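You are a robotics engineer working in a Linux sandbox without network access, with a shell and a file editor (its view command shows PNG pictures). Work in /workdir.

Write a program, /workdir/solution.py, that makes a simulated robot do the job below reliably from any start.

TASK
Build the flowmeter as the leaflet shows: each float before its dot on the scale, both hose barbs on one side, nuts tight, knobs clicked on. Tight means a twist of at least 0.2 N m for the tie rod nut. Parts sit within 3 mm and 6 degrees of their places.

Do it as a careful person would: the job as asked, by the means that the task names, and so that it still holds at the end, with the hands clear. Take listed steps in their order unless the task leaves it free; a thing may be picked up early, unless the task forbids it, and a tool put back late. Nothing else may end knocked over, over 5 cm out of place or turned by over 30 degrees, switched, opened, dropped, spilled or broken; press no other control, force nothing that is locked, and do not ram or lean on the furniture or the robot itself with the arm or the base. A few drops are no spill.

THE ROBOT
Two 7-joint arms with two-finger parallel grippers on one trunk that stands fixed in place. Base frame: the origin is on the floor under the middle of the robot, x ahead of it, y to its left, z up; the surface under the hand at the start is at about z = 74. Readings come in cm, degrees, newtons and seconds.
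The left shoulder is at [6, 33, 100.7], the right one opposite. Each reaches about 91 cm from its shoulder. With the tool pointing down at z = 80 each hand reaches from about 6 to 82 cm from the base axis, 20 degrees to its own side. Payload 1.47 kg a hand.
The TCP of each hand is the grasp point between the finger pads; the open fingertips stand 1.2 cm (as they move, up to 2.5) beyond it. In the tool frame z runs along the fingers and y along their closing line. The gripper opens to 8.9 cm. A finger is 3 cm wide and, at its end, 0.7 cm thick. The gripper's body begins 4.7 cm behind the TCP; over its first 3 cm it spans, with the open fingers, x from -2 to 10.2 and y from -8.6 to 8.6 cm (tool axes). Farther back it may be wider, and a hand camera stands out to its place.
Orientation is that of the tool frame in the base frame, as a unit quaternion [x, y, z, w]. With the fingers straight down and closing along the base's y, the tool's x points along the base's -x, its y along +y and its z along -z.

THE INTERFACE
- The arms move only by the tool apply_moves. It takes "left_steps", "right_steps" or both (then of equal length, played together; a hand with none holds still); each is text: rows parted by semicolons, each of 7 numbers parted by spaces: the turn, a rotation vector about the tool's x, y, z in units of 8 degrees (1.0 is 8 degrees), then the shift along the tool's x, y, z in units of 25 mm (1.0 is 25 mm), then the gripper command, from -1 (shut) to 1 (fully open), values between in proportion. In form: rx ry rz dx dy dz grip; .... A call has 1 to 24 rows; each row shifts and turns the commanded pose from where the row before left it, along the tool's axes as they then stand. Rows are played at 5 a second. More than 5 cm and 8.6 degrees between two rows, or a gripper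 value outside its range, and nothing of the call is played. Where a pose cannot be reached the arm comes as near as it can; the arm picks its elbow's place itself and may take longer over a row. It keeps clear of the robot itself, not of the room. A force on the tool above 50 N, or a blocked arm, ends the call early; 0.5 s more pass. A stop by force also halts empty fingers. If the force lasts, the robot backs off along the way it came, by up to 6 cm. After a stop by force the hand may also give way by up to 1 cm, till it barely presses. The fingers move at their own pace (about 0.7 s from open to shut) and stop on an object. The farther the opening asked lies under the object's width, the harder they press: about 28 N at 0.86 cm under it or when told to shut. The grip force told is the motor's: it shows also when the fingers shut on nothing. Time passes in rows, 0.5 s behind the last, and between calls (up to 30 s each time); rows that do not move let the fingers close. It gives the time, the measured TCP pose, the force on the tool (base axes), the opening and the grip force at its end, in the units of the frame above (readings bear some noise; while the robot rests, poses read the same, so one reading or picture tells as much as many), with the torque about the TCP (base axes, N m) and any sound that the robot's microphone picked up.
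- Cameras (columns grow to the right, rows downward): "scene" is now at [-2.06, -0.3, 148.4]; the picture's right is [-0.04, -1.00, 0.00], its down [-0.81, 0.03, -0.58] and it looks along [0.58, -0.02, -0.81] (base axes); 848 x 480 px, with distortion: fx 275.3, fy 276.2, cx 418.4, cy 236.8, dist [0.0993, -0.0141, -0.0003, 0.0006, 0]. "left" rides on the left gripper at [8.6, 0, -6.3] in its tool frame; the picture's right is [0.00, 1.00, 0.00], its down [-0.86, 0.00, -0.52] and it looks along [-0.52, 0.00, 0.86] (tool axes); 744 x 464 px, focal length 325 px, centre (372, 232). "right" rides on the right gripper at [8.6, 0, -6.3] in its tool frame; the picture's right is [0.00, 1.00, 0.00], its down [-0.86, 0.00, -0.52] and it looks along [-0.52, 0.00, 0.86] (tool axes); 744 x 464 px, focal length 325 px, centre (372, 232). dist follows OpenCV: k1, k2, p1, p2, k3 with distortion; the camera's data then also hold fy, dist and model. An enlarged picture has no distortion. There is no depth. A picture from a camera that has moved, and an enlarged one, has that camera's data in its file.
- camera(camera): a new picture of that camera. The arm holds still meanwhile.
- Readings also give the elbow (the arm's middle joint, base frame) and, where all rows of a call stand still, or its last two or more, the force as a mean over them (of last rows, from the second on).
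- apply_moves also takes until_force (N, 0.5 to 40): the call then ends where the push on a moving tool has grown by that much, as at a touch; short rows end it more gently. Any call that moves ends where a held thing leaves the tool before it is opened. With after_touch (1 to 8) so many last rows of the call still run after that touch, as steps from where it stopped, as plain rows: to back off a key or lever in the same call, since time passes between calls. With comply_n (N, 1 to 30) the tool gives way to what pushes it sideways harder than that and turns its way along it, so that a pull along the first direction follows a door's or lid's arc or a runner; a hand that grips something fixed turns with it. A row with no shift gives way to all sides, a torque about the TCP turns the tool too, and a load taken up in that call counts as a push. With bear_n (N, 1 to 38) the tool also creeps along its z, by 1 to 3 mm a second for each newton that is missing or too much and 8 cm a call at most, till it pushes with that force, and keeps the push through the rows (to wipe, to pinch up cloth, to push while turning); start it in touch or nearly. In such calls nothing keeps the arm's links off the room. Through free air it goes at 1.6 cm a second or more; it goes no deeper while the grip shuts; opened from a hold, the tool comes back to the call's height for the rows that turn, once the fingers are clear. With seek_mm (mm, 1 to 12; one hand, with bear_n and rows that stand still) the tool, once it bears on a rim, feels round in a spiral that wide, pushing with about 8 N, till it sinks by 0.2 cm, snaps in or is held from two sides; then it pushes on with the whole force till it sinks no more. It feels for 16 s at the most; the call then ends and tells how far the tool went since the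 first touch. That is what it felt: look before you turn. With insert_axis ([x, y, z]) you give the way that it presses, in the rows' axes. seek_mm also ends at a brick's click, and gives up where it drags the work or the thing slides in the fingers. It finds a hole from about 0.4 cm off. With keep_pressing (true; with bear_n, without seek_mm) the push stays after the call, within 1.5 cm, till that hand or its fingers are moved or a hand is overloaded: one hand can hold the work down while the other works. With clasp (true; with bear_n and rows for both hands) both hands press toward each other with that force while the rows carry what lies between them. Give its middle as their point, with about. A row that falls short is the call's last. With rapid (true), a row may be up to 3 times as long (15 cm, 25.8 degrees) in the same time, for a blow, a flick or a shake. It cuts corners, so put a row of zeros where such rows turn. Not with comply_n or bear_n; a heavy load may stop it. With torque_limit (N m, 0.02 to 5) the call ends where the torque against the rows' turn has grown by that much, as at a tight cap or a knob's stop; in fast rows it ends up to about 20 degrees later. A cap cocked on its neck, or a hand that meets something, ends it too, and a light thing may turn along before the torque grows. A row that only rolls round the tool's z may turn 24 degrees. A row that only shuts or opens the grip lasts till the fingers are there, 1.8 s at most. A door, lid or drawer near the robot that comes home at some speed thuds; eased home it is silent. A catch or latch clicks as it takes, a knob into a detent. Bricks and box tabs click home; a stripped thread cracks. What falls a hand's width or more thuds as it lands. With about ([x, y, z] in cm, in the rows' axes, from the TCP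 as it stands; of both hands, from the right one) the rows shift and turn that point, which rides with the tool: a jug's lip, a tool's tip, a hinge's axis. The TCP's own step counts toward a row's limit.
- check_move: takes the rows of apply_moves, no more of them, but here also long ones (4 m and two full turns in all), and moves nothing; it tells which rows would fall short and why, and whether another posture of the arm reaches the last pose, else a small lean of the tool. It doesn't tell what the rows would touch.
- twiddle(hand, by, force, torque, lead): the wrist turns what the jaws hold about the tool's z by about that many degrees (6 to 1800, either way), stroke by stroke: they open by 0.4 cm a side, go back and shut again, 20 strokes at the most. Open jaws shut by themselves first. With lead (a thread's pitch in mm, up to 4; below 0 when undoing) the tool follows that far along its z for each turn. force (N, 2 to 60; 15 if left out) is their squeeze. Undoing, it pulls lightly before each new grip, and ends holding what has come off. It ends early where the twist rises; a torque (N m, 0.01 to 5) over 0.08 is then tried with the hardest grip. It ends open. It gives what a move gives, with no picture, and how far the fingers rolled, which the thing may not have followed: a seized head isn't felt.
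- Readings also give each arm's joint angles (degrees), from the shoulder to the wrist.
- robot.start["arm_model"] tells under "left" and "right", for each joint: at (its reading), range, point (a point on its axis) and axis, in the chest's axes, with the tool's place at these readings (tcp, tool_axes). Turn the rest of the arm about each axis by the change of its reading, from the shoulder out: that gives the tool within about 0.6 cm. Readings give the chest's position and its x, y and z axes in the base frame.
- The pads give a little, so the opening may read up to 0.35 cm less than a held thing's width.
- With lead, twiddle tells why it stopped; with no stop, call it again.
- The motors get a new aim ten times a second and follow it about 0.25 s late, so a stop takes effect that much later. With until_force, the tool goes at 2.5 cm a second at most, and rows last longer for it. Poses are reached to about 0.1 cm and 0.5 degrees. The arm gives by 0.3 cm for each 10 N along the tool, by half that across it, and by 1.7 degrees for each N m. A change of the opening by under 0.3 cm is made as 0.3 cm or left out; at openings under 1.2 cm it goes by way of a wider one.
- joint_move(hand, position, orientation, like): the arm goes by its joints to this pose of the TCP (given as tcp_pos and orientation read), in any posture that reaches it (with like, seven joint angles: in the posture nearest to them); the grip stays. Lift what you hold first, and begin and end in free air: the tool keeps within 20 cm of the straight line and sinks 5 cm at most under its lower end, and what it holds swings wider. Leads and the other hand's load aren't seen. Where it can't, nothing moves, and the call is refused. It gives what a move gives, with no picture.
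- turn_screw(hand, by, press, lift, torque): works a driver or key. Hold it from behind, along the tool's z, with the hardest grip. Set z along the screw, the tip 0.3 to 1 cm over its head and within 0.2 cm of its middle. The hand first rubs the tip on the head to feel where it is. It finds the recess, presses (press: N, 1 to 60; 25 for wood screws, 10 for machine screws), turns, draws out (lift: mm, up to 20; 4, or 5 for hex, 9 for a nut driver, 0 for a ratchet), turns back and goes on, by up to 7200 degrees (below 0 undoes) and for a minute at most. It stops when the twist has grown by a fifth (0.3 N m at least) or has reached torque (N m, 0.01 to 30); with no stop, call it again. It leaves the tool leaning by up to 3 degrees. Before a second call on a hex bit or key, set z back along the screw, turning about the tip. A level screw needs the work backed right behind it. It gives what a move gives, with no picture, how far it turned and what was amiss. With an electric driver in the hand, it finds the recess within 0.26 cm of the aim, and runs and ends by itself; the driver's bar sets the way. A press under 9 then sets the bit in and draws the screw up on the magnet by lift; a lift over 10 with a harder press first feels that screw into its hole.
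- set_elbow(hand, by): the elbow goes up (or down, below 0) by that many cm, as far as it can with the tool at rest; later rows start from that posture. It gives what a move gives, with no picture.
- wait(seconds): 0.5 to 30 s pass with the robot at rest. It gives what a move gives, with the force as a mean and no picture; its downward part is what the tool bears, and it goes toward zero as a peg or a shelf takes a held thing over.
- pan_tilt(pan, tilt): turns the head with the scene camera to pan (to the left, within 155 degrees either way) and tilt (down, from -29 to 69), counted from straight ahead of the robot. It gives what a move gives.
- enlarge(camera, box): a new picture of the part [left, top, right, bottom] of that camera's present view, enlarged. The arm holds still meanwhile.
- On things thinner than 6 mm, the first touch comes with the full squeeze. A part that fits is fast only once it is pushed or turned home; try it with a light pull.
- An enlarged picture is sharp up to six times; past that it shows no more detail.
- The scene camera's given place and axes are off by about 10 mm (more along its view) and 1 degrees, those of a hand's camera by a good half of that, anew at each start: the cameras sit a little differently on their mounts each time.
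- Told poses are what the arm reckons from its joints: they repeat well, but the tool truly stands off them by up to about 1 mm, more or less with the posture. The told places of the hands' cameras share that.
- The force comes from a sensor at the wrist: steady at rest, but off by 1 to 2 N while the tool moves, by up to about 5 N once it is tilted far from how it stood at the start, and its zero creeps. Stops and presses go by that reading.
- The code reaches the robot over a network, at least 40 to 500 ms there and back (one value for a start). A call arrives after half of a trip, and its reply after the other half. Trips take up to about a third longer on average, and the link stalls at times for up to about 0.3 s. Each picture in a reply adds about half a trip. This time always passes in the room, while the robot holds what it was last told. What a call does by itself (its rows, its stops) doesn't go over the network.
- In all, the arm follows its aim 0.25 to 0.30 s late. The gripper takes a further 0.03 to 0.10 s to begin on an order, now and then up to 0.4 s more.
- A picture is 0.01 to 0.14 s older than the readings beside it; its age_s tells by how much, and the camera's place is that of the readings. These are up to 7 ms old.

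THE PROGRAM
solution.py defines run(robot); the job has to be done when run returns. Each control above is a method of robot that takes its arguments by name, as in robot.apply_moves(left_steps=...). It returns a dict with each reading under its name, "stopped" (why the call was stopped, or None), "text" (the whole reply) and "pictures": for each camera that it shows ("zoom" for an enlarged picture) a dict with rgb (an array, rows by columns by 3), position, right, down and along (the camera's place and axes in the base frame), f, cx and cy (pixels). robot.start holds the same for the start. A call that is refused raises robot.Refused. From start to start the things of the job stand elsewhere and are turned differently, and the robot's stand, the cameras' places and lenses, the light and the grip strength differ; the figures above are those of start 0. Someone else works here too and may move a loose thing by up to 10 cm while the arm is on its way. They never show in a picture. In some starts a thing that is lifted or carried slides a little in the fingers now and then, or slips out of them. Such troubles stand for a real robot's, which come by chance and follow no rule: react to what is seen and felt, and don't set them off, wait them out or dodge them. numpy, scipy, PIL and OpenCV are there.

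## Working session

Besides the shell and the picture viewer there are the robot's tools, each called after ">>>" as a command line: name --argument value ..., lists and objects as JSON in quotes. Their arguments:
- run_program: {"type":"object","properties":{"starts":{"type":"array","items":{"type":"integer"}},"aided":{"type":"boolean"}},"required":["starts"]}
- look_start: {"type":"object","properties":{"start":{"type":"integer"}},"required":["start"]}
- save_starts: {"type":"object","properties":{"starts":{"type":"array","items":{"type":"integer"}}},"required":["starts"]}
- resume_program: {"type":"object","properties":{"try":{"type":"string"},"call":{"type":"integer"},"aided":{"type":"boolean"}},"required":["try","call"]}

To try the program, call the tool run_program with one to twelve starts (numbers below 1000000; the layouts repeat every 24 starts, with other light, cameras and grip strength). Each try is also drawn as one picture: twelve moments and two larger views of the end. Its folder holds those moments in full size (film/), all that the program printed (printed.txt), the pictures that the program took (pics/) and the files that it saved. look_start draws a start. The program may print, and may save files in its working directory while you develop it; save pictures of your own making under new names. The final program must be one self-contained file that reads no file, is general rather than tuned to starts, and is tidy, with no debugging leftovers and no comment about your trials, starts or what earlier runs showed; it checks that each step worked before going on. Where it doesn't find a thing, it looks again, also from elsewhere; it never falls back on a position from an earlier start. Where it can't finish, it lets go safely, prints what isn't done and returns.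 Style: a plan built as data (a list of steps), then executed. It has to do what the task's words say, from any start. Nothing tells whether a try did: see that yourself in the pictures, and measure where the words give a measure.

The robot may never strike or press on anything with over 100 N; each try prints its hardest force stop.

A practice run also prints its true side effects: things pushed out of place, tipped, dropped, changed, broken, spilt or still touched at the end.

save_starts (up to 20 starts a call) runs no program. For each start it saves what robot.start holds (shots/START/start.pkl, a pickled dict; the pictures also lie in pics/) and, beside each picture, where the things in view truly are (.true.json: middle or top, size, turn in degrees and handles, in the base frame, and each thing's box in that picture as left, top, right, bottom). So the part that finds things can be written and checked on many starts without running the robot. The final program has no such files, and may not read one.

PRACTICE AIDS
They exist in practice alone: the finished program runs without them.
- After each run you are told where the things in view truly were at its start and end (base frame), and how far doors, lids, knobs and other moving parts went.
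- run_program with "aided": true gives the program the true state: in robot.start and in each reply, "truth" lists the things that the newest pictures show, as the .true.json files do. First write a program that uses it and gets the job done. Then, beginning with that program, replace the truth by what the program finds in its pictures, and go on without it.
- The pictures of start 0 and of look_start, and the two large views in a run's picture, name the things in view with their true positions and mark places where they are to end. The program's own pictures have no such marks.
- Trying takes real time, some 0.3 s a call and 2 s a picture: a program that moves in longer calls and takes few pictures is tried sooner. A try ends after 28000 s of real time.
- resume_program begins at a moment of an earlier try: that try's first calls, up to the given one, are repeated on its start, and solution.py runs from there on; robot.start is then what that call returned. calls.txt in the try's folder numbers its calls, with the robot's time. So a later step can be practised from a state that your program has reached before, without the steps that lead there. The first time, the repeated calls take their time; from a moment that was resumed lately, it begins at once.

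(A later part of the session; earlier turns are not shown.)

```bash
cd /workdir && cat src/07* src/08*
```

```text
# ---------------------------------------------------------------- the arms

class Link:
    """The robot's controls, its latest readings and the sounds that it has heard."""

    def __init__(self, robot):
        self.robot, self.readings, self.sounds = robot, dict(robot.start), ""

    def call(self, control, **arguments):
        try:
            reply = getattr(self.robot, control)(**arguments)
        except self.robot.Refused as refusal:
            raise Setback(f"{control} was refused: {refusal}") from refusal
        self.readings.update(reply)
        self.sounds += str(reply.get("heard", ""))
        return reply

    def clicked(self):
        return "snap" in self.sounds or "click" in self.sounds


class Arm:
    """One arm with its gripper and camera."""

    def __init__(self, link, side):
        self.link, self.side = link, side
        start = link.readings
        self.chain = Chain(start["arm_model"][side],
                           frame(start["chest position"], np.transpose(start["chest axes"])))
        self.mount, self.table, self.lens = MOUNT, None, None
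        self.aim, self.opening = self.pose, FULL_OPENING  # what it was last told
        self.load = None   # the thing in the fingers, posed in the tool frame
        self.tries = 0     # how often the load has been taken to a seat
        self.perch = None  # the height from which the hand went down to work
        self.parked = False

    def read(self, name):
        return np.array(self.link.readings[f"{self.side}_{name}"], float)

    @property
    def pose(self):
        return frame(self.read("tcp_pos"), Rotation.from_quat(self.read("orientation")).as_matrix())

    @property
    def posture(self):
        return self.read("joint angles")

    @property
    def width(self):
        return float(self.read("width"))

    def holds(self, kind):
        """Whether the fingers have stopped on a thing of that kind's width."""
        return kind.width - min(0.35, kind.width / 2) < self.width < kind.width + 0.25

    def play(self, targets, **options):
        """Moves by one row to each target. Tells why it was stopped, if it was."""
        for first in range(0, len(targets), 24):
            rows = []
            for target in targets[first:first + 24]:
                change, self.aim = inverse(self.aim) @ target, target
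                row = *rotation_vector(change) / 8, *change[:3, 3] / 2.5, 2 * self.opening / FULL_OPENING - 1
                rows.append(" ".join(f"{number:.6f}" for number in row))
            try:
                stopped = self.link.call("apply_moves", **{f"{self.side}_steps": ";".join(rows)}, **options)["stopped"]
            except Setback:
                self.aim = self.pose
                raise
            if stopped:
                self.aim = self.pose
                return stopped
        return None

    def rows_along(self, poses, step):
        """Evenly spaced targets from the present aim through the poses."""
        poses = [self.aim, *poses]
        marks = np.cumsum([0] + [max(np.divide(apart(a, b), (step, 8))) + 1e-9 for a, b in zip(poses, poses[1:])])
        places = np.interp(spaced(0, marks[-1], 1)[1:], marks, np.arange(len(poses)))
        return [between(poses[k], poses[k + 1], place - k)
                for place, k in zip(places, np.minimum(places.astype(int), len(poses) - 2))]

    def follow(self, *legs, step=4.5):
        """Moves through free air along legs of poses, with a short halt at each corner."""
        start, targets = self.aim, []
        for leg in legs:
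            if len(leg) > 1 or max(np.divide(apart(self.aim, leg[0]), (0.05, 0.3))) > 1:
                targets += [self.aim] * bool(targets) + self.rows_along(leg, step)
                self.aim = targets[-1]
        self.aim = start
        stopped = self.play(targets)
        distance, angle = apart(self.aim, self.pose)
        self.aim = self.pose
        if stopped or distance > 0.7 or angle > 3:
            raise Setback(f"the {self.side} hand did not arrive: {stopped or 'it fell short'}")

    def rise(self, height):
        self.follow([shift(z=height) @ self.aim], step=0.6)

    def back_off(self):
        """Lifts the hand straight up to where it came down from."""
        perch, self.perch = self.perch, None
        if perch and perch > self.aim[2, 3]:
            self.rise(perch - self.aim[2, 3])

    def settle(self, goal, point):
        """Goes to a pose, and trims what is left of the error at a point that rides with the tool."""
        self.follow([goal], step=1.5)
        for _ in range(3):
            error = carry(goal, point) - carry(self.pose, point)
            if np.linalg.norm(error[:2]) < 0.055:
                break
            self.play([shift(*error[:2]) @ self.aim])

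    def feel(self, goal, force, step):
        """Moves until the push on the tool has grown by that force. Tells whether it did."""
        return bool(self.play(self.rows_along([goal], step), until_force=force))

    def grip(self, opening):
        self.opening = opening
        self.play([self.aim])

    def raise_elbow(self):
        """Brings the elbow back up if it has wandered to a side."""
        if abs(self.posture[2]) > 30:
            self.link.call("set_elbow", hand=self.side, by=25)
            self.aim = self.pose

    def camera_at(self, pose):
        return Camera(pose @ self.mount, *self.lens)

    def snap(self, point=None, span=None):
        """A picture: the whole of the camera's view, or enlarged to show span cm around a point."""
        if point is None:
            picture = Picture(self.link.call("camera", camera=self.side)["pictures"][self.side], self.table)
            self.table, self.lens = picture.table, (picture.f, picture.centre, picture.size)
            return picture
        camera = self.camera_at(self.pose)
        half = camera.size * np.clip(span * camera.scale(point) / camera.size[1], 1 / 6, 1) / 2
        middle = np.clip(camera.project(point), half, camera.size - half)
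        box = [int(round(edge)) for edge in (*(middle - half), *(middle + half))]
        return Picture(self.link.call("enlarge", camera=self.side, box=box)["pictures"]["zoom"], self.table)

    def look(self, point=None, span=None):
        """A new view, with the fingers in its way."""
        picture = self.snap(point, span)
        return View(picture, self.pose @ self.mount, [(fingers(round(self.width, 2)), self.pose)])

    def held(self):
        """The load as a list of (shape, pose) pairs."""
        return [(self.load.kind.shape, self.pose @ self.load.pose)] if self.load else []

    def calibrate(self):
        """Finds how the camera sits on the hand from the look of the fingers. Gives a wide view, taken first."""
        wide, pose, width = self.snap(), self.pose, self.width
        self.mount, _ = calibrate([(wide, width)])
        for opening in (3.5, 2.5, 4.5):
            self.grip(opening)
            close = self.snap(carry(self.pose, 1.2 * Z), 5.5)
            self.mount, support = calibrate([(wide, width), (close, self.width)])
            if support > 0.6:
                return View(wide, pose @ self.mount, [(fingers(width), pose)])
        self.mount = MOUNT
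        raise Setback(f"the {self.side} camera does not show the fingers clearly")


# ---------------------------------------------------------------- moving about, and looking for things

STOCK = {BASE: 1, LEAFLET: 1, CUP: 3, TUBE: 3, STOP: 3, GUARD: 1, SCALE: 1, BLOCK: 1, NUT: 2, KNOB: 3,
         **{kind: 1 for kind in FLOATS}}
HIGH = TABLE + 32


class Cell:
    """The two arms at the bench. One of them works while the other is parked."""

    def __init__(self, robot):
        self.link = Link(robot)
        self.arms = [Arm(self.link, side) for side in ("left", "right")]
        self.bench = Bench()
        self.planner = Planner(self.bench, self.arms)
        self.ahead = robot.start["head pan, tilt"][0]
        self.watch = None  # where the latest work was done

    def carriers(self):
        return [arm for arm in self.arms if arm.load]

    def travel(self, arm, goal, opening=None):
        """Takes a hand to a pose by a free way, once the other one is parked. An empty one gets that opening."""
        for other in self.arms:
            if other is not arm:
                self.park(other)
        arm.parked, arm.perch = False, None
        self.move_over(arm, goal, arm.opening if arm.load or opening is None else opening)
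        arm.perch = goal[2, 3]

    def move_over(self, arm, goal, opening):
        space = self.planner.space()
        distance, angle = apart(arm.aim, goal)
        widest = arm.load.kind.width if arm.load else max(opening, arm.opening)
        if distance < 2.5 and angle < 9 and space.under_way(goal, widest, arm.load) > 0.3:
            arm.opening = opening
            arm.follow([goal], step=1.5)
            return
        arm.raise_elbow()
        legs = arm.load and low_route(space, arm, goal) or plan_route(space, arm, goal, widest)
        log("route", len(legs[1]), [round(leg[-1][2, 3] - TABLE, 1) for leg in legs]) if arm.load else None  # DEV
        arm.opening = opening
        arm.follow(*legs, step=2.0 if arm.load else 4.5)

    def park(self, arm):
        if not arm.parked:
            bearing = self.ahead + 80 * np.sign(arm.chain.shoulder[1])
            spot = flat(*arm.chain.shoulder[:2], HIGH, bearing) @ shift(42) @ turn(X, 180)
            self.move_over(arm, spot, arm.opening)
            arm.parked = True

    def viewpoints(self, arm):
        """Poses over the table from which the hand's camera looks down."""
        poses = np.array([flat(*arm.chain.shoulder[:2], height, bearing) @ shift(reach) @ turn(Y, -lean) @ turn(X, 180)
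                          for bearing, reach, lean, height in grid(range(-120, 121, 15), (28, 40, 52, 64), (10, 40),
                                                                   [HIGH])])
        poses = poses[self.bench.inland(poses[:, :3, 3] + 22 * unit(poses[:, :3, 0] * (1, 1, 0))) > 0]
        return poses[arm.chain.solve(poses)[1] < 1.5] if len(poses) else poses

    def survey(self, done, near=None, views=(), limit=7):
        """Looks at the table from one place after another, most of all near a point, until done(views) holds."""
        views, cells = list(views), GROUND.reshape(*GROUND_SHAPE, 3)[::4, ::4].reshape(-1, 3)
        for count in range(limit + 1):
            if views:
                self.bench.update(views)
            if (result := done(views)) or count == limit:
                return result
            reach = np.min([np.linalg.norm((cells - arm.chain.shoulder)[:, :2], axis=1) for arm in self.arms], axis=0)
            worth = (reach < 88) * np.clip(1 + self.bench.inland(cells) / 12, 0, 1)
            if near is not None:
                worth *= 0.01 + np.exp(-0.5 * (np.linalg.norm((cells - near)[:, :2], axis=1) / 12) ** 2)
            for view in views:
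                seen = view.lookup(view.colours, cells) * (view.scale(cells) > 5)
                worth *= np.select([seen == TAN, seen > 0], [0.05, 0.5], 1)
            options = []
            for arm in self.carriers() or self.arms:
                clear = ~arm.camera_at(np.eye(4)).silhouette([(fingers(1.5), np.eye(4))], 10)
                for pose in self.viewpoints(arm):
                    camera = arm.camera_at(pose)
                    gain = worth @ (camera.lookup(clear, cells) * np.clip(camera.scale(cells) - 5, 0, 3))
                    fresh = all(np.linalg.norm(camera.eye - view.eye) > 9 for view in views)
                    options.append((gain * fresh * (1 - 0.2 * arm.parked), arm, pose))
            _, arm, pose = max(options, key=lambda option: option[0], default=(0, None, None))
            if arm is None:
                raise Setback("the table is not in sight")
            self.travel(arm, pose, 1.5)
            views.append(arm.look().behind(arm.held()))

    def look_at(self, arm, point, suits=None):
        """A wide view from near a point, and from another side than the earlier ones."""
        self.planner.shunned.append(self.planner.lookout(arm, point, suits))
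        self.travel(arm, self.planner.shunned[-1], 2.5)
        return arm.look()

    def study(self, kind, point):
        """Measures a fallen round part near a point from two sides. Gives it, or None if it is not there."""
        arm, span = self.planner.nearest_arm(point), 7 if kind.colour else 24
        first = self.look_at(arm, point)
        seen = [other for other in self.bench.suspects(first, kind) if np.linalg.norm(other - point) < 6]
        if not seen:
            return None
        point = min(seen, key=lambda other: np.linalg.norm(other - point))
        close = arm.look(point, span)
        second = self.look_at(arm, point, lambda ways: angle_between(ways, first.eye - point) > 30)
        point = crossing([first, second], kind.beacon[0], self.bench.decoys(kind), point + CUBE)
        if point is None:
            return None
        others = placed(thing for thing in self.bench.near(point) if thing.on or not thing.kind.colour)
        found = fit_fallen([view.behind(others) for view in (close, arm.look(point, span))], kind, point)
        log("study", kind.name, found, carry(found.pose, kind.shape.middle), round(angle_between(found.pose[:3, 2], Z)), told(self, kind))  # DEV
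        return self.bench.add_fallen(kind, found.pose) if found.support > 0.5 else None

    def search(self, kind, limit=7):
        """Looks for one more thing of a kind, first where the latest work was done. Gives it, or None."""
        known, tried, near = self.bench.loose(kind), [], self.watch
        among_things = kind.round and near is not None and not self.carriers()

        def found(views):
            loose = self.bench.loose(kind)
            if len(loose) > len(known):
                return next(thing for thing in loose if thing not in known)
            points = self.bench.suspects(views[-1], kind) if among_things and views else []
            points = [point for point in points if all(np.linalg.norm(point - other) > 2.5 for other in tried)]
            for point in sorted(points, key=lambda point: np.linalg.norm((point - near)[:2]))[:2]:
                tried.append(point)
                with suppress(Setback):
                    if thing := self.study(kind, point):
                        return thing
            return None

        views = []
        if among_things:
            with suppress(Setback):
                views.append(self.look_at(self.planner.nearest_arm(near), np.append(near[:2], TABLE + 14)))
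        return self.survey(found, near, views, limit)

    def accounted_for(self, kind):
        """Whether all things of a kind are known: loose, in a hand or built in."""
        others = [thing for thing in self.bench.things if thing.seat] + [arm.load for arm in self.carriers()]
        return len(self.bench.loose(kind)) + sum(thing.kind is kind for thing in others) >= STOCK[kind]

    def need(self, kind):
        """The loose things of a kind, searched for if none is known."""
        if not self.bench.loose(kind) and not self.search(kind):
            raise Setback(f"no {kind.name} is to be found")
        return self.bench.loose(kind)

    def refit(self, thing, views, doubt=FLAT_DOUBT, pivot=None):
        """Measures a large thing anew in close views. If they do not show it there, it counts as lost."""
        others = [other for other in self.bench.near(thing.middle) if thing not in (other, other.on)]
        found = fit([view.behind(placed(others)) for view in views], self.bench.whole(thing), thing.pose, doubt,
                    (0, 0, 0.15, 0.25, 0.25, 0), pivot, tries=2)
        log("refit", thing.kind.name, found, inverse(thing.pose) @ found.pose)  # DEV
        if found.support < 0.45 or found.tested < 100:
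            thing.lost = True
            raise Setback(f"the {thing.kind.name} is not where it was")
        self.bench.move(thing, found.pose)

    def neighbours(self, thing):
        """What a thing stands on and what else stands there, as (shape, pose) pairs."""
        return placed(other for other in self.bench.things if other is not thing and thing.on in (other, other.on))

    def inspect(self, arm, thing):
        """Measures a thing from above before it is taken. Gives it as it is now known."""
        kind = thing.kind
        if kind.colour and not thing.on and not thing.fallen:
            return self.identify(arm, thing)
        wide = arm.look()
        if thing.on or not kind.round:
            self.refit(thing.on or thing, [wide])
        if kind.round:
            others, top = self.neighbours(thing), carry(thing.pose, kind.zone[1] * Z)
            found = fit([wide.behind(others), arm.look(top, 6).behind(others)], kind.shape, thing.pose,
                        (0.5, 0.5, 0, 0, 0, 0), (0, 0, 0.05, 1.5, 1.5, 2 * thing.fallen), frame(thing.middle))
            log("inspect", kind.name, found, inverse(thing.pose) @ found.pose)  # DEV
            if found.support < 0.35:
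                self.bench.things.remove(thing)
                raise Setback(f"the {kind.name} is not where it was")
            thing.pose = found.pose
        return thing

    def identify(self, arm, thing):
        """Tells which small part on the bare table is under the hand, and how it rests."""
        view, middle = arm.look(thing.middle, 11), thing.middle
        seen = [(other, hull) for other, hull in self.bench.note_small(view)
                if other.kind.colour == thing.kind.colour and np.linalg.norm(other.middle - middle) < 4]
        if seen:
            other, hull = min(seen, key=lambda pair: np.linalg.norm(pair[0].middle - middle))
            kind, found = examine(view, other, hull)
            log("examine", kind and kind.name, found, found and found.pose, told(self, thing.kind))  # DEV
            if found and found.support > 0.55:
                other.kind, other.pose = kind, found.pose
                return other
        self.bench.things = [other for other in self.bench.things if other.on or not other.kind.colour
                             or np.linalg.norm(other.middle - middle) > 1.6]
        if fallen := self.study(thing.kind, middle):
            return fallen
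        raise Setback(f"the {thing.kind.name} is not where it was")
```

```bash
cd /workdir && cat src/09*
```

```text
# ---------------------------------------------------------------- taking, placing and fastening

SEARCH = ((0, 0), (0.12, 0), (-0.12, 0), (0, 0.12), (0, -0.12), (0.24, 0), (-0.24, 0))
NUT_PITCH_MM, NUT_TORQUE_NM = 1.25, 0.3
PLATE_TILT = 4.5
KNOB_PRESS = 34.0


class Handler(Cell):
    """Takes things up and puts them down. Whatever goes wrong raises Setback."""

    def fetch(self, things, *planners):
        """Takes one of the things after a close look, by the first planner that finds a transfer. Gives that."""
        def choose(things):
            for planner in planners:
                if transfers := list(filter(None, map(planner, things))):
                    return min(transfers, key=lambda transfer: transfer.cost)
            if things[0].kind.round:
                self.drag_out(things[0])
            raise Setback(f"there is no way to move the {kind.name}")

        kind, shunned = things[0].kind, len(self.planner.shunned)
        transfer = choose(things)
        for _ in range(4):
            arm, self.watch = transfer.arm, transfer.thing.middle
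            self.planner.shunned.append(transfer.pick)
            self.travel(arm, shift(z=LOOK_HEIGHT) @ transfer.pick, kind.opening)
            thing = self.inspect(arm, transfer.thing)
            del self.planner.shunned[shunned:]
            if thing.kind is not kind:
                raise Setback(f"what seemed a {kind.name} is a {thing.kind.name}")
            transfer = choose([thing])
            log("plan", transfer)  # DEV
            distance, angle = apart(arm.aim, shift(z=LOOK_HEIGHT) @ transfer.pick)
            if transfer.arm is arm and distance < 2.5 and angle < 17:
                self.grasp(transfer)
                return transfer
        raise Setback(f"no hold on the {kind.name} is settled on")

    def drag_out(self, thing):
        """Bears on a part that cannot be taken with the shut fingertips, and drags it toward open ground."""
        arm, pose, way = self.planner.dragging(thing)
        log("drag", thing.kind.name, arm.side, pose, way)  # DEV
        self.planner.shunned.append(pose)
        self.travel(arm, shift(z=2.5) @ pose, 0.0)
        self.bench.things.remove(thing)
        self.watch = thing.middle + way
        if arm.feel(shift(z=-0.8) @ pose, 3, 0.2):
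            arm.play(arm.rows_along([frame(way) @ arm.aim], 0.3), bear_n=3)
            arm.aim = arm.pose

    def close_on(self, arm, pose, kind):
        """Comes straight down to a pose and shuts the fingers on a thing of that kind."""
        self.planner.shunned.append(pose)
        opening = arm.opening
        arm.follow([shift(z=arm.perch - pose[2, 3] - 1) @ pose], step=1.5)
        if arm.feel(pose, 6, 0.4):
            raise Setback(f"the fingers met something on their way down to the {kind.name}")
        arm.settle(pose, fingertip(kind.width) * Z)
        arm.grip(0.0)
        log("grip", kind.name, arm.width, arm.read("gripper_force"), arm.read("force"))  # DEV
        if not arm.holds(kind):
            arm.grip(opening)
            raise Setback(f"the fingers did not close on the {kind.name}")

    def grasp(self, transfer):
        arm, kind = transfer.arm, transfer.thing.kind
        if self.planner.space(transfer.thing).at_work(transfer.pick, kind.opening) < 0.4:
            arm.grip(kind.release)
        self.close_on(arm, transfer.pick, kind)
        origin = (inverse(arm.pose) @ transfer.pick @ transfer.hold)[:3, 3] * (1, 0, 1)
        arm.load, arm.tries = Thing(kind, frame(origin, transfer.hold[:3, :3])), 0
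        self.bench.things.remove(transfer.thing)
        stopped = arm.feel(shift(z=LOOK_HEIGHT if transfer.thing.on else 2.0) @ arm.aim, 15, 0.5)
        self.check_load(arm)
        if stopped:
            self.let_go(arm).on = transfer.thing.on
            raise Setback(f"the {kind.name} does not come away")

    def check_load(self, arm):
        if not arm.holds(arm.load.kind):
            raise Setback(f"the {arm.load.kind.name} has slipped out of the fingers")

    def measure_hold(self, arm, views):
        """Finds how the load sits in the fingers, where it may have slid down. A rubber cup is squashed there."""
        kind, rigid = arm.load.kind, arm.pose @ arm.load.pose
        squash = np.diag([1, (arm.width + 0.03) / (2 * CUP.shape.high[1]), 1, 1]) if kind is CUP else np.eye(4)
        views = [view.behind(placed(thing for thing in self.bench.things if thing.kind is BASE or thing.seat))
                 for view in views]
        pivot = frame(carry(arm.pose, (fingertip(kind.width) - 0.7) * Z), rigid[:3, :3])

        def search(sunk, along, up, angle, tries):
            found = fit(views, kind.shape, shift(z=-sunk) @ rigid @ squash, (along, 0, up, 0, angle, 0),
                        (0, 0.05, 0, 0.7, 0, 0.3 * (not kind.round)), pivot, tries)
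            log("hold", kind.name, found, inverse(rigid @ squash) @ found.pose)  # DEV
            return found

        best = prefer(search(0, 0.3, 0.3, 4, 3), search(0.5, 0.6, 1.0, 8, 6), 0.03)
        if best.support < 0.65:
            best = prefer(best, search(0, 1.0, 1.2, 20, 6), 0.03)
        if best.support < 0.35:
            raise Setback(f"the {kind.name} does not show in the fingers")
        arm.load.pose = inverse(arm.pose) @ best.pose @ inverse(squash)

    def find_mouth(self, base, seat, view):
        """Where the mouth of the cup or tube at a seat is."""
        taker = next(thing for thing in self.bench.riders(base)
                     if thing.kind is seat.into and thing.seat and thing.seat.place[0] == seat.place[0])
        found = fit([view.behind(self.neighbours(taker))], taker.kind.shape, taker.pose, (0.3, 0.3, 0, 0, 0, 0))
        log("mouth", taker.kind.name, found, inverse(taker.pose) @ found.pose)  # DEV
        if found.support < 0.35:
            raise Setback(f"the {taker.kind.name} does not show in its place")
        return carry(found.pose, taker.kind.shape.high[2] * Z)

    def take_aim(self, arm, goal, target):
        """Holds the load just above its target and measures both. Gives the target as corrected."""
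        kind, across = arm.load.kind, target[:3, 1]
        aside = 4.0 * (kind is BLOCK and goal.seat is not None)
        sideways = aside * across * np.sign(across @ (arm.chain.shoulder - target[:3, 3]))
        self.travel(arm, frame(sideways + goal.hover * Z) @ target @ inverse(arm.load.pose))
        self.check_load(arm)
        near_end = 0 if kind.round else (kind.shape.high[0] - 1) * np.sign(arm.load.pose[0, 0])
        views = [arm.look(), arm.look(carry(arm.pose @ arm.load.pose, near_end * X) - sideways / 2, 7 + aside)]
        if kind not in PLATES:
            self.measure_hold(arm, views)
        if goal.seat:
            base, views = self.bench.one(BASE), [view.behind(arm.held()) for view in views]
            on_base = inverse(base.pose) @ target
            self.refit(base, views)
            target = base.pose @ on_base
            if goal.seat.into in (CUP, TUBE):
                target[:2, 3] = self.find_mouth(base, goal.seat, views[1])[:2]
        return target

    def square_up(self, arm, ledge):
        """Touches a plate down on a level ledge. That squares it in the fingers and tells how low it hangs."""
        tool = ledge @ inverse(arm.load.pose)
        arm.settle(shift(z=1.5) @ tool, arm.load.pose[:3, 3])
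        if not arm.feel(shift(z=-1.0) @ tool, 5, 0.12):
            raise Setback(f"the {arm.load.kind.name} does not touch the base where it should")
        held = arm.pose @ arm.load.pose
        log("  square", held[:3, 3] - ledge[:3, 3], arm.read("force"))  # DEV
        arm.load.pose = inverse(arm.pose) @ shift(z=ledge[2, 3] - held[2, 3]) @ held
        arm.rise(0.6)

    def lead_in(self, arm, goal, target):
        """Dips a plate's corner into its slot, draws it to the slot's end and levels the plate. Tells if it did."""
        mouth = target @ shift(z=goal.entry)
        self.square_up(arm, mouth @ shift(y=0.55 * np.sign(goal.seat.place[1])))
        end = np.sign(carry(inverse(arm.load.pose), fingertip(0) * Z)[0])
        corner = shift(end * arm.load.kind.shape.high[0])
        from_corner = inverse(arm.load.pose @ corner)

        def tilted(inside, height):
            return mouth @ shift(-end * inside, 0, height) @ corner @ turn(Y, end * PLATE_TILT) @ from_corner

        arm.settle(tilted(0.5, 0.4), inverse(from_corner)[:3, 3])
        if arm.feel(shift(z=-0.9) @ arm.aim, 3, 0.12):
            log("  lead-in stopped", (inverse(mouth @ corner) @ arm.pose @ inverse(from_corner))[:3, 3])  # DEV
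            return False
        arm.feel(frame(0.8 * end * mouth[:3, 0]) @ arm.aim, 2, 0.12)
        log("  lead-in", (inverse(mouth @ corner) @ arm.pose @ inverse(from_corner))[:3, 3], end, arm.read("force"), arm.read("moment"))  # DEV
        return not arm.feel(arm.aim @ inverse(from_corner) @ turn(Y, -end * PLATE_TILT) @ from_corner, 4, 0.15)

    def insert(self, arm, goal, target):
        """Feels the load down to the target, giving way where it wedges. Tells whether it got there."""
        tool = target @ inverse(arm.load.pose)
        if np.linalg.norm((tool - arm.aim)[:2, 3]) > 0.6:
            arm.follow([shift(z=goal.hover) @ tool], step=1.5)
        at_rest = arm.read("force")
        if arm.load.kind not in PLATES or not goal.seat:
            arm.settle(shift(z=goal.entry + 0.45) @ tool, arm.load.pose[:3, 3])
        elif not self.lead_in(arm, goal, target):
            return False
        tip = arm.load.pose[:3, 3]
        height = carry(arm.pose, tip)[2] - target[2, 3]
        for _ in range(4):
            arm.feel(shift(z=-height - 0.3 * goal.firm) @ arm.aim, goal.push, 0.12)
            self.check_load(arm)
            height, push = carry(arm.pose, tip)[2] - target[2, 3], (arm.read("force") - at_rest) * (1, 1, 0)
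            log("  felt", carry(arm.pose, tip) - target[:3, 3], arm.read("force") - at_rest)  # DEV
            if height < goal.slack or height > goal.entry - 0.3 or np.linalg.norm(push) < 1:
                break
            arm.play([frame(0.07 * unit(push)) @ arm.aim])
        return height < goal.slack

    def deliver(self, arm, goal):
        """Lowers the load into its place at a goal, and keeps hold of it. Gives the pose that it was aimed at."""
        place = self.planner.placing(arm, goal)
        if place is None:
            raise Setback(f"there is no way to bring the {arm.load.kind.name} to its place")
        self.planner.shunned.append(place)
        target, self.watch = place @ arm.load.pose, place[:3, 3]
        for along, across in SEARCH:
            target = self.take_aim(arm, goal, target)
            if self.insert(arm, goal, frame(along * np.cross(place[:3, 1], Z) + across * place[:3, 1]) @ target):
                return target
            arm.back_off()
        raise Setback(f"the {arm.load.kind.name} does not go in")

    def let_go(self, arm):
        """Opens the fingers and lifts them clear. Gives the thing as it is thought to stand."""
        thing = Thing(arm.load.kind, arm.pose @ arm.load.pose)
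        arm.load = None
        self.bench.things.append(thing)
        arm.grip(thing.kind.release)
        arm.rise(3.0)
        return thing

    def set_down(self, arm, halt):
        self.deliver(arm, halt)
        thing = self.let_go(arm)
        thing.pose = shift(z=TABLE - carry(thing.pose, thing.kind.shape.cloud)[:, 2].min()) @ thing.pose

    def put_away(self, arm):
        """Sets the load down on a free spot, the way up that it is held."""
        held = Thing(arm.load.kind, arm.pose @ arm.load.pose)
        upright = frame(rotation=arm.load.pose[:3, :3])
        for halt in self.planner.halts(held, stance_of(FINGERS_DOWN @ upright), [arm]):
            if self.planner.placing(arm, halt) is not None:
                return self.set_down(arm, halt)
        raise Setback(f"there is no room to put down the {held.kind.name}")

    def recover(self):
        """Gets the hands clear after a setback, and looks for whatever has gone missing."""
        for arm in self.arms:
            if arm.load and not arm.holds(arm.load.kind):
                arm.load, self.watch = None, arm.pose[:3, 3]
            arm.back_off()
        for kind in STOCK:
            if not self.accounted_for(kind):
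                self.search(kind)
        for arm in self.carriers():
            if arm.tries != 1 and arm.load.kind not in PLATES:
                self.put_away(arm)

    def give_up(self):
        """Frees the hands and parks them, as far as that can be done."""
        for arm in self.arms:
            with suppress(Setback):
                arm.back_off()
                if arm.load and arm.holds(arm.load.kind):
                    self.put_away(arm)
            with suppress(Setback):
                if arm.load:
                    arm.feel(shift(z=TABLE - arm.aim[2, 3]) @ arm.aim, 3, 0.4)
                    self.let_go(arm)
                self.park(arm)


class Builder(Handler):
    """The skills that the plan's steps name. Each one checks its work and raises Setback if it has failed."""

    def look_round(self):
        """Calibrates the hands' cameras and finds the things of the job."""
        views = [arm.calibrate() for arm in self.arms if arm.mount is MOUNT]
        self.survey(lambda _: all(map(self.accounted_for, STOCK)) and self.bench.dots, views=views)
        self.need(BASE)

    def draw_near(self):
        """Draws the base within easy reach by its tie rods, first moving aside whatever is in the way."""
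        for _ in range(14):
            base, = self.need(BASE)
            course = self.planner.course(base)
            if course is None:
                break
            if course.in_the_way:
                clearing = partial(self.planner.clearing, toward=base.middle, keep_out=course.ground)
                transfer = self.fetch(course.in_the_way[:1], clearing)
                self.set_down(transfer.arm, transfer.goal)
            else:
                self.tow(base, course)

    def tow(self, base, course):
        arm, rod, on_base, self.watch = course.arm, course.rod * X, inverse(base.pose) @ course.grip, base.middle
        log("tow", course.rod, course.bearing, course.length, arm.side, lean_of(course.grip))  # DEV
        self.travel(arm, shift(z=ROD_LOOK_HEIGHT) @ course.grip, ROD.opening)
        self.refit(base, [arm.look()])
        self.close_on(arm, base.pose @ on_base, ROD)
        start = arm.pose
        way = carry(base.pose @ tow(course.rod, course.bearing, course.length), rod) - carry(base.pose, rod)
        try:
            stopped = arm.feel(frame(way) @ arm.aim, 25, 0.45)
        finally:
            self.bench.move(base, base.pose @ tow(course.rod, course.bearing, apart(start, arm.pose)[0]))
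            arm.grip(ROD.release)
        arm.back_off()
        self.refit(base, [arm.look()], (0.8, 0.8, 0, 0, 0, 20), base.pose @ frame(rod))
        if stopped:
            raise Setback("the base met something on its way")

    def place(self, seat):
        """Puts a part into its seat, fetching it unless a hand still holds it. Gives the arm and the part's aim."""
        for _ in range(5):
            base, = self.need(BASE)
            goal = seat_goal(seat, base.pose)
            for arm in self.carriers():
                arm.tries += 1
                return arm, self.deliver(arm, goal)
            things = self.need(seat.kind)
            transfer = self.fetch([thing for thing in things if thing.on is base] or things,
                                  partial(self.planner.transfer, goal=goal), partial(self.planner.detour, goal=goal))
            if transfer.goal is not goal:
                self.set_down(transfer.arm, transfer.goal)
        raise Setback(f"the {seat.kind.name} does not come to stand as it should")

    def book(self, thing, seat):
        """Notes a part as built in."""
        base = self.bench.one(BASE)
        spin = heading_of(base.pose[:3, :3].T @ thing.pose[:3, 0]) if thing.kind.round else 0
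        thing.pose, thing.on, thing.seat, thing.fallen = base.pose @ flat(*seat.place, spin), base, seat, False

    def sight_part(self, arm, thing):
        """Looks for a part at its seat. Tells whether it is in it, and gives its pose if it shows elsewhere nearby."""
        kind, seated = thing.kind, thing.pose
        middle = carry(seated, (kind.shape.middle if kind in FLOATS else kind.shape.high)[2] * Z)
        view = arm.look(middle, 7) if kind.round else arm.look()
        if kind in FLOATS:
            share = (view.lookup(view.picture.classify(1.5), carry(seated, kind.shape.cloud)) == kind.colour).mean()
            log("float", share)  # DEV
            return share > 0.2, None
        view, yaw = view.behind(self.neighbours(thing)), 0.5 * (not kind.round)
        best = fit([view], kind.shape, seated, (0.15, 0.15, 0.15, 0, 0, 0), (0, 0, 0, 1.5, 1.5, yaw), seated)
        log("verify", kind.name, best, inverse(seated) @ best.pose)  # DEV
        if best.support < 0.7:
            best = prefer(best, fit([view], kind.shape, seated @ shift(z=0.7), (0.6, 0.6, 0.8, 6, 6, 0),
                                    (0, 0, 0, 0, 0, yaw), seated, 5), 0.15)
            log("wide", kind.name, best, inverse(seated) @ best.pose)  # DEV
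        if best.support < 0.55:
            return False, None
        distance, angle = apart(seated, best.pose)
        return distance < 0.35 and angle < 5, best.pose

    def check_seat(self, thing):
        """As sight_part, but from other sides too if need be."""
        (base,), seat, found = self.need(BASE), thing.seat, None
        arm = min(self.arms, key=lambda arm: np.linalg.norm(arm.pose[:3, 3] - thing.middle))
        top = carry(base.pose, (*seat.place[:2], max(seat.mouth, seat.place[2] + thing.kind.shape.high[2])))
        facing = (lambda ways: np.abs(ways @ base.pose[:3, 1]) > 0.33) if thing.kind in PLATES else None
        for look in range(3):
            if look or facing or np.linalg.norm(arm.pose[:3, 3] - top) > 9:
                self.refit(base, [self.look_at(arm, top, facing)])
            sits, pose = self.sight_part(arm, thing)
            if sits:
                return True, pose
            found = found if pose is None else pose
        return False, found

    def confirm(self, seat):
        """Checks that a part sits in its seat. If not, it counts as loose again."""
        thing = self.bench.occupant(seat)
        sits, pose = self.check_seat(thing)
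        if sits:
            return
        if pose is not None:
            thing.pose, thing.seat = pose, None
            raise Setback(f"the {thing.kind.name} does not sit right")
        self.bench.things.remove(thing)
        found = self.search(thing.kind, limit=4)
        if found is None:
            print(f"The {thing.kind.name} was felt to go in, but it does not show clearly.")
            self.bench.things.append(thing)
        elif np.linalg.norm(found.middle - thing.middle) < 0.35 and angle_between(found.pose[:3, 2], Z) < 5:
            self.book(found, seat)
        else:
            raise Setback(f"the {thing.kind.name} has fallen off")

    def install(self, seat):
        arm, _ = self.place(seat)
        self.book(self.let_go(arm), seat)

    def drop_float(self, seat):
        """Installs the float that has the colour of the scale's dot behind that tube."""
        if not self.survey(lambda _: self.bench.dots, self.need(SCALE)[0].middle):
            raise Setback("the dots on the scale cannot be read")
        seat = replace(seat, kind=self.bench.dots[seat.place[0]])
        if not self.accounted_for(seat.kind):
            fallen_in = Thing(seat.kind, np.eye(4))
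            self.book(fallen_in, seat)
            if self.check_seat(fallen_in)[0]:
                self.bench.things.append(fallen_in)
                return
        self.install(seat)

    def screw_on(self, seat):
        """Starts a nut on its rod, centres the hand on the rod, and turns until the twist has risen."""
        arm, target = self.place(seat)
        nut, arm.load, stopped = arm.load, None, None
        log("nut hold", nut.pose)  # DEV
        for angle in (240, 1440, 1440, 1440, 1440, 1440):
            stopped = self.link.call("twiddle", hand=arm.side, by=angle, force=20, torque=NUT_TORQUE_NM,
                                     lead=NUT_PITCH_MM)["stopped"]
            arm.aim, arm.opening = arm.pose, arm.width
            log("twiddle", extra(self.link.readings), (arm.pose @ nut.pose - target)[:3, 3], arm.pose[:2, 3] - target[:2, 3])  # DEV
            if stopped or (arm.pose @ nut.pose)[2, 3] < target[2, 3] - seat.drop - 0.5:
                break
            arm.follow([flat(*target[:2, 3], arm.aim[2, 3], heading_of(arm.aim[:3, 0])) @ turn(X, 180)])
        arm.load = nut
        thing = self.let_go(arm)
        thing.pose, thing.on = target, self.bench.one(BASE)
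        if "twist" not in (stopped or ""):
            raise Setback("the nut has not become tight")
        self.book(thing, seat)

    def click_on(self, seat):
        """Sets a knob on its stem and presses it with the shut fingers until it is heard to snap on."""
        self.link.sounds = ""
        arm, target = self.place(seat)
        thing = self.let_go(arm)
        thing.on = self.bench.one(BASE)
        on_top = frame(carry(target, KNOB.shape.high[2] * Z), arm.aim[:3, :3]) @ shift(z=-fingertip(0))
        arm.grip(0.0)
        arm.follow([shift(z=0.8) @ on_top], step=1.0)
        at_rest = arm.read("force")
        arm.feel(shift(z=-1.2) @ on_top, 6, 0.12)
        for _ in range(14):
            push = arm.read("force") - at_rest
            log("press", self.link.sounds, arm.pose[:3, 3] - on_top[:3, 3], push)  # DEV
            if self.link.clicked() or push[2] > KNOB_PRESS or arm.play([shift(*0.03 * push[:2], -0.3) @ arm.aim]):
                break
        arm.follow([shift(z=2.0) @ on_top], step=1.0)
        arm.grip(KNOB.release)
        if not self.link.clicked():
            raise Setback("the knob has not clicked on")
        self.book(thing, seat)

    def stand_back(self):
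        for arm in self.arms:
            self.park(arm)
```

```bash
cd /workdir && cat src/10* dev/hooks.py dev/exp2.py dev/drops.py
```

```text
# ---------------------------------------------------------------- the plan

@dataclass
class Step:
    name: str
    skill: callable
    seat: Seat = None


ATTEMPTS = 8
PLAN = [
    Step("look round", Builder.look_round),
    Step("base within reach", Builder.draw_near),
    *(Step(f"seal cup {n}", Builder.install, Seat(CUP, (x, 0, FLOOR), DECK, DECK, drop=0.35, firm=False))
      for n, x in enumerate(COLUMNS, 1)),
    *(Step(f"flow tube {n}", Builder.install, Seat(TUBE, (x, 0, 2.6), 4.5, 4.5, into=CUP, lean=40))
      for n, x in enumerate(COLUMNS, 1)),
    *(Step(f"float {n}", Builder.drop_float, Seat(None, (x, 0, 5.2), 13.1, 13.1, 0.85, TUBE, 7.3, firm=False, push=5))
      for n, x in enumerate(COLUMNS, 1)),
    *(Step(f"float stop {n}", Builder.install, Seat(STOP, (x, 0, 12.4), 13.1, 13.1, 0.45, TUBE))
      for n, x in enumerate(COLUMNS, 1)),
    Step("tube guard", Builder.install, Seat(GUARD, (0, -SLOT, FLOOR), DECK, DECK, lean=50, push=4)),
    Step("scale plate", Builder.install, Seat(SCALE, (0, SLOT, FLOOR), DECK, DECK, lean=50, push=4)),
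    Step("valve block", Builder.install, Seat(BLOCK, (0, 0, SHOULDER), ROD_TOP, SHOULDER, lean=40, push=6)),
    *(Step(f"nut {n}", Builder.screw_on, Seat(NUT, (x, 0, 15.7), ROD_TOP, ROD_TOP, drop=0.7, lean=1, push=4))
      for n, x in enumerate(RODS, 1)),
    *(Step(f"knob {n}", Builder.click_on, Seat(KNOB, (x, 0, 16.15), 17.1, 16.5, into=BLOCK, drop=0.35, lean=1))
      for n, x in enumerate(COLUMNS, 1)),
    Step("stand back", Builder.stand_back),
]


def carry_out(builder, step):
    """Does a step, and begins it anew after each setback. Tells whether it is done."""
    builder.planner.shunned = []
    mark(builder, step)  # DEV
    for attempt in range(ATTEMPTS):
        try:
            if attempt:
                builder.recover()
            if step.seat is None:
                step.skill(builder)
                return True
            if not builder.bench.occupant(step.seat):
                step.skill(builder, step.seat)
            builder.confirm(step.seat)
            return True
        except Setback as setback:
            print(f"{step.name}: {setback}")
    return False


def run(robot):
    builder = Builder(robot)
    steps = begin(builder, PLAN)  # DEV
    for number, step in enumerate(steps):
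        if not carry_out(builder, step):
            builder.give_up()
            print("Not done:", ", ".join(step.name for step in PLAN[number:]))
            return
    print("The flowmeter is built.")


# DEV hooks
import pickle, base64, zlib, time, builtins, traceback
np.set_printoptions(precision=2, suppress=True, linewidth=200)
_B = [None]; _REC = []; _LOG = []; _LOGGING = [False]
def extra(reply):
    return [l[:120] for l in reply['text'].split('\n') if l and not l.startswith(('left', 'right', 'time_s', 'chest', 'head pan'))]
def _fmt(a):
    if isinstance(a, Fit): return 'sup %.2f/%d' % (a.support, a.tested)
    if isinstance(a, Transfer): return '%s %s cost %.1f lean %.0f/%.0f pick %s hdg %.0f/%.0f hold %s to %s' % (a.arm.side, a.thing.kind.name, a.cost, lean_of(a.pick), lean_of(a.place), a.pick[:3, 3], heading_of(a.pick[:3, 0]), heading_of(a.place[:3, 0]), a.hold[:3, 3], a.place[:3, 3])
    if isinstance(a, np.ndarray) and a.shape == (4, 4): return '%s rot %s' % (a[:3, 3], rotation_vector(a).round(1))
    return str(a)
def _stamp():
    return '[%d %.0fs]' % (len(_REC), _B[0].link.readings['time_s']) if _B[0] else ''
def log(*a):
    line = ' '.join(['  ', _stamp(), *map(_fmt, a)])
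    _LOG.append(line)
    if _LOGGING[0]: builtins.print(line)
def print(*a, **k):
    if _B[0]:
        _LOG.append('!! ' + _stamp() + ' ' + ' '.join(map(str, a))); a = (_stamp(), *a)
    builtins.print(*a, **k)
_KINDS = {k.name: k for k in SMALL + LARGE + [TUBE, SCALE, GUARD]}
def _dump(b, full=True):
    T = b.bench.things; seats = [s.seat for s in PLAN]
    ix = lambda t: next((k for k, o in enumerate(T) if o is t), None)
    return dict(calls=len(_REC), things=[(t.kind.name, t.pose.copy(), ix(t.on), next((k for k, s in enumerate(seats) if s and s.place == t.seat.place), None) if t.seat else None, t.lost, t.fallen) for t in T],
                bare=np.packbits(b.bench.bare) if full else None, rim=b.bench.rim, dots={x: k.name for x, k in b.bench.dots.items()}, ahead=b.ahead,
                loads=[a.load and (a.load.kind.name, a.load.pose.copy()) for a in b.arms],
                arms=[dict(aim=a.aim, opening=a.opening, parked=a.parked, mount=a.mount, table=a.table, lens=a.lens) for a in b.arms])
def _load(b, d):
    T = [Thing(_KINDS[n], p, None, None if s is None else PLAN[s].seat, *l) for n, p, o, s, *l in d['things']]
    for t, e in zip(T, d['things']): t.on = None if e[2] is None else T[e[2]]
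    b.bench.things = T; b.bench.rim = d['rim']; b.bench.dots = {x: _KINDS[n] for x, n in d.get('dots', {}).items()}; b.ahead = d['ahead']; b.watch = None
    if d['bare'] is not None: b.bench.bare = np.unpackbits(d['bare'])[:len(GROUND)] > 0
    for a, e in zip(b.arms, d['arms']): a.__dict__.update(e)
_STATES = {}
def mark(b, step):
    _STATES[step.name] = _dump(b)
    _LOG.append('== %s  call %d  t %.0f cpu %.0f' % (step.name, len(_REC), b.link.readings['time_s'], time.process_time()))
_call = Link.call
def _rec_call(self, control, **kw):
    r = _call(self, control, **kw)
    e = {k: v for k, v in r.items() if k not in ('pictures', 'arm_model')}
    e['pictures'] = {c: {**{k: v for k, v in p.items() if k != 'rgb'}, 'sum': int(np.asarray(p['rgb'], np.int64).sum())} for c, p in r.get('pictures', {}).items()}
    _REC.append(dict(control=control, kw=kw, reply=e, aims=[a.aim for a in _B[0].arms], state=_dump(_B[0], False) if control in ('camera', 'enlarge') else None))
    x = [l for l in extra(r) if control in ('apply_moves', 'set_elbow', 'joint_move') and 'changed by as much' not in l]
    if x: log('  robot:', x)
    return r
Link.call = _rec_call
def begin(b, plan):
    _B[0] = b
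    if RESUME:
        d = pickle.loads(zlib.decompress(base64.b64decode(RESUME))); _load(b, d)
    names = [s.name for s in plan]
    return [s for s in plan[names.index(FIRST) if FIRST else 0:names.index(LAST) + 1 if LAST else None] if not any(s.name.startswith(k) for k in SKIP)]
_run = run
def run(robot):
    t = time.process_time()
    try:
        _run(robot)
    except Exception:
        print(traceback.format_exc()[-900:])
    finally:
        b = _B[0]; _STATES['end'] = _dump(b)
        print('END cpu %.0f' % (time.process_time() - t))
        start = {k: v for k, v in robot.start.items() if k != 'pictures'}
        open('log.txt', 'w').write('\n'.join(_LOG) + '\n')
        pickle.dump(dict(start=start, calls=_REC, states=_STATES, opts=(RESUME, FIRST, LAST, SKIP)), open('rec.pkl', 'wb'))
def told(b, kind):
    T = [t for t in b.link.readings.get('truth', []) if kind.name in t['name']]
    return 'TRUTH %s' % [(t['centre'], t['tilt']) for t in T] if T else ''

def _run(robot):
    b = Builder(robot); _B[0] = b; rnd = random.Random(int(robot.start['left_tcp_pos'][0] * 1000) + SEED)
    steps = begin(b, PLAN); failed = []
    for step in steps:
        if step.seat and (step.seat.kind is None or step.seat.kind.round) and rnd.random() < CHANCE:
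            DROPS[step.name] = rnd.uniform(0.1, 1.0)
        if step.seat and step.seat.into in (CUP, TUBE) and not any(t.kind is step.seat.into and t.seat and t.seat.place[0] == step.seat.place[0] for t in b.bench.things):
            continue
        if not carry_out(b, step):
            print('FAILED', step.name); failed.append(step.name); b.give_up()
            kind = step.seat and (step.seat.kind or b.bench.dots[step.seat.place[0]])
            if kind: STOCK[kind] -= not b.accounted_for(kind)
    print('failed:', failed)
ATTEMPTS = 5; SEED = 0; CHANCE = 0.7

# DEV: lets a load go in mid-carry, to try the recovery
import random
_STEP = [None]
_mark = mark
def mark(b, step):
    _STEP[0] = step.name; _mark(b, step)
_follow = Arm.follow
def _drop_follow(self, *legs, step=4.5):
    share = DROPS.get(_STEP[0])
    if not (self.load and len(legs) == 3 and share is not None):
        return _follow(self, *legs, step=step)
    del DROPS[_STEP[0]]
    start, targets = self.aim, []
    for leg in legs:
        if len(leg) > 1 or max(np.divide(apart(self.aim, leg[0]), (0.05, 0.3))) > 1:
            targets += [self.aim] * bool(targets) + self.rows_along(leg, step); self.aim = targets[-1]
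    self.aim = start
    k = int(share * len(targets)); targets = (targets + [targets[-1]] * 4)[:k + 3]
    if len(targets) > 24:
        self.play(targets[:-24]); k -= len(targets) - 24; targets = targets[-24:]
    rows = []
    for n, target in enumerate(targets):
        change, self.aim = inverse(self.aim) @ target, target
        opening = 0.0 if n < k else self.load.kind.release
        rows.append(" ".join(f"{x:.6f}" for x in (*rotation_vector(change) / 8, *change[:3, 3] / 2.5, 2 * opening / FULL_OPENING - 1)))
    at = targets[min(k + 1, len(targets) - 1)] @ self.load.pose
    print('DROP', self.load.kind.name, 'share %.2f' % share, 'at', at[:3, 3] - TABLE * Z, 'in base', carry(inverse(_B[0].bench.one(BASE).pose), at[:3, 3]))
    self.link.call("apply_moves", **{f"{self.side}_steps": ";".join(rows)})
    self.grip(0.0); self.aim = self.pose; _B[0].dropped = at
    raise Setback("the held thing left the tool")
Arm.follow = _drop_follow
DROPS = {}
```

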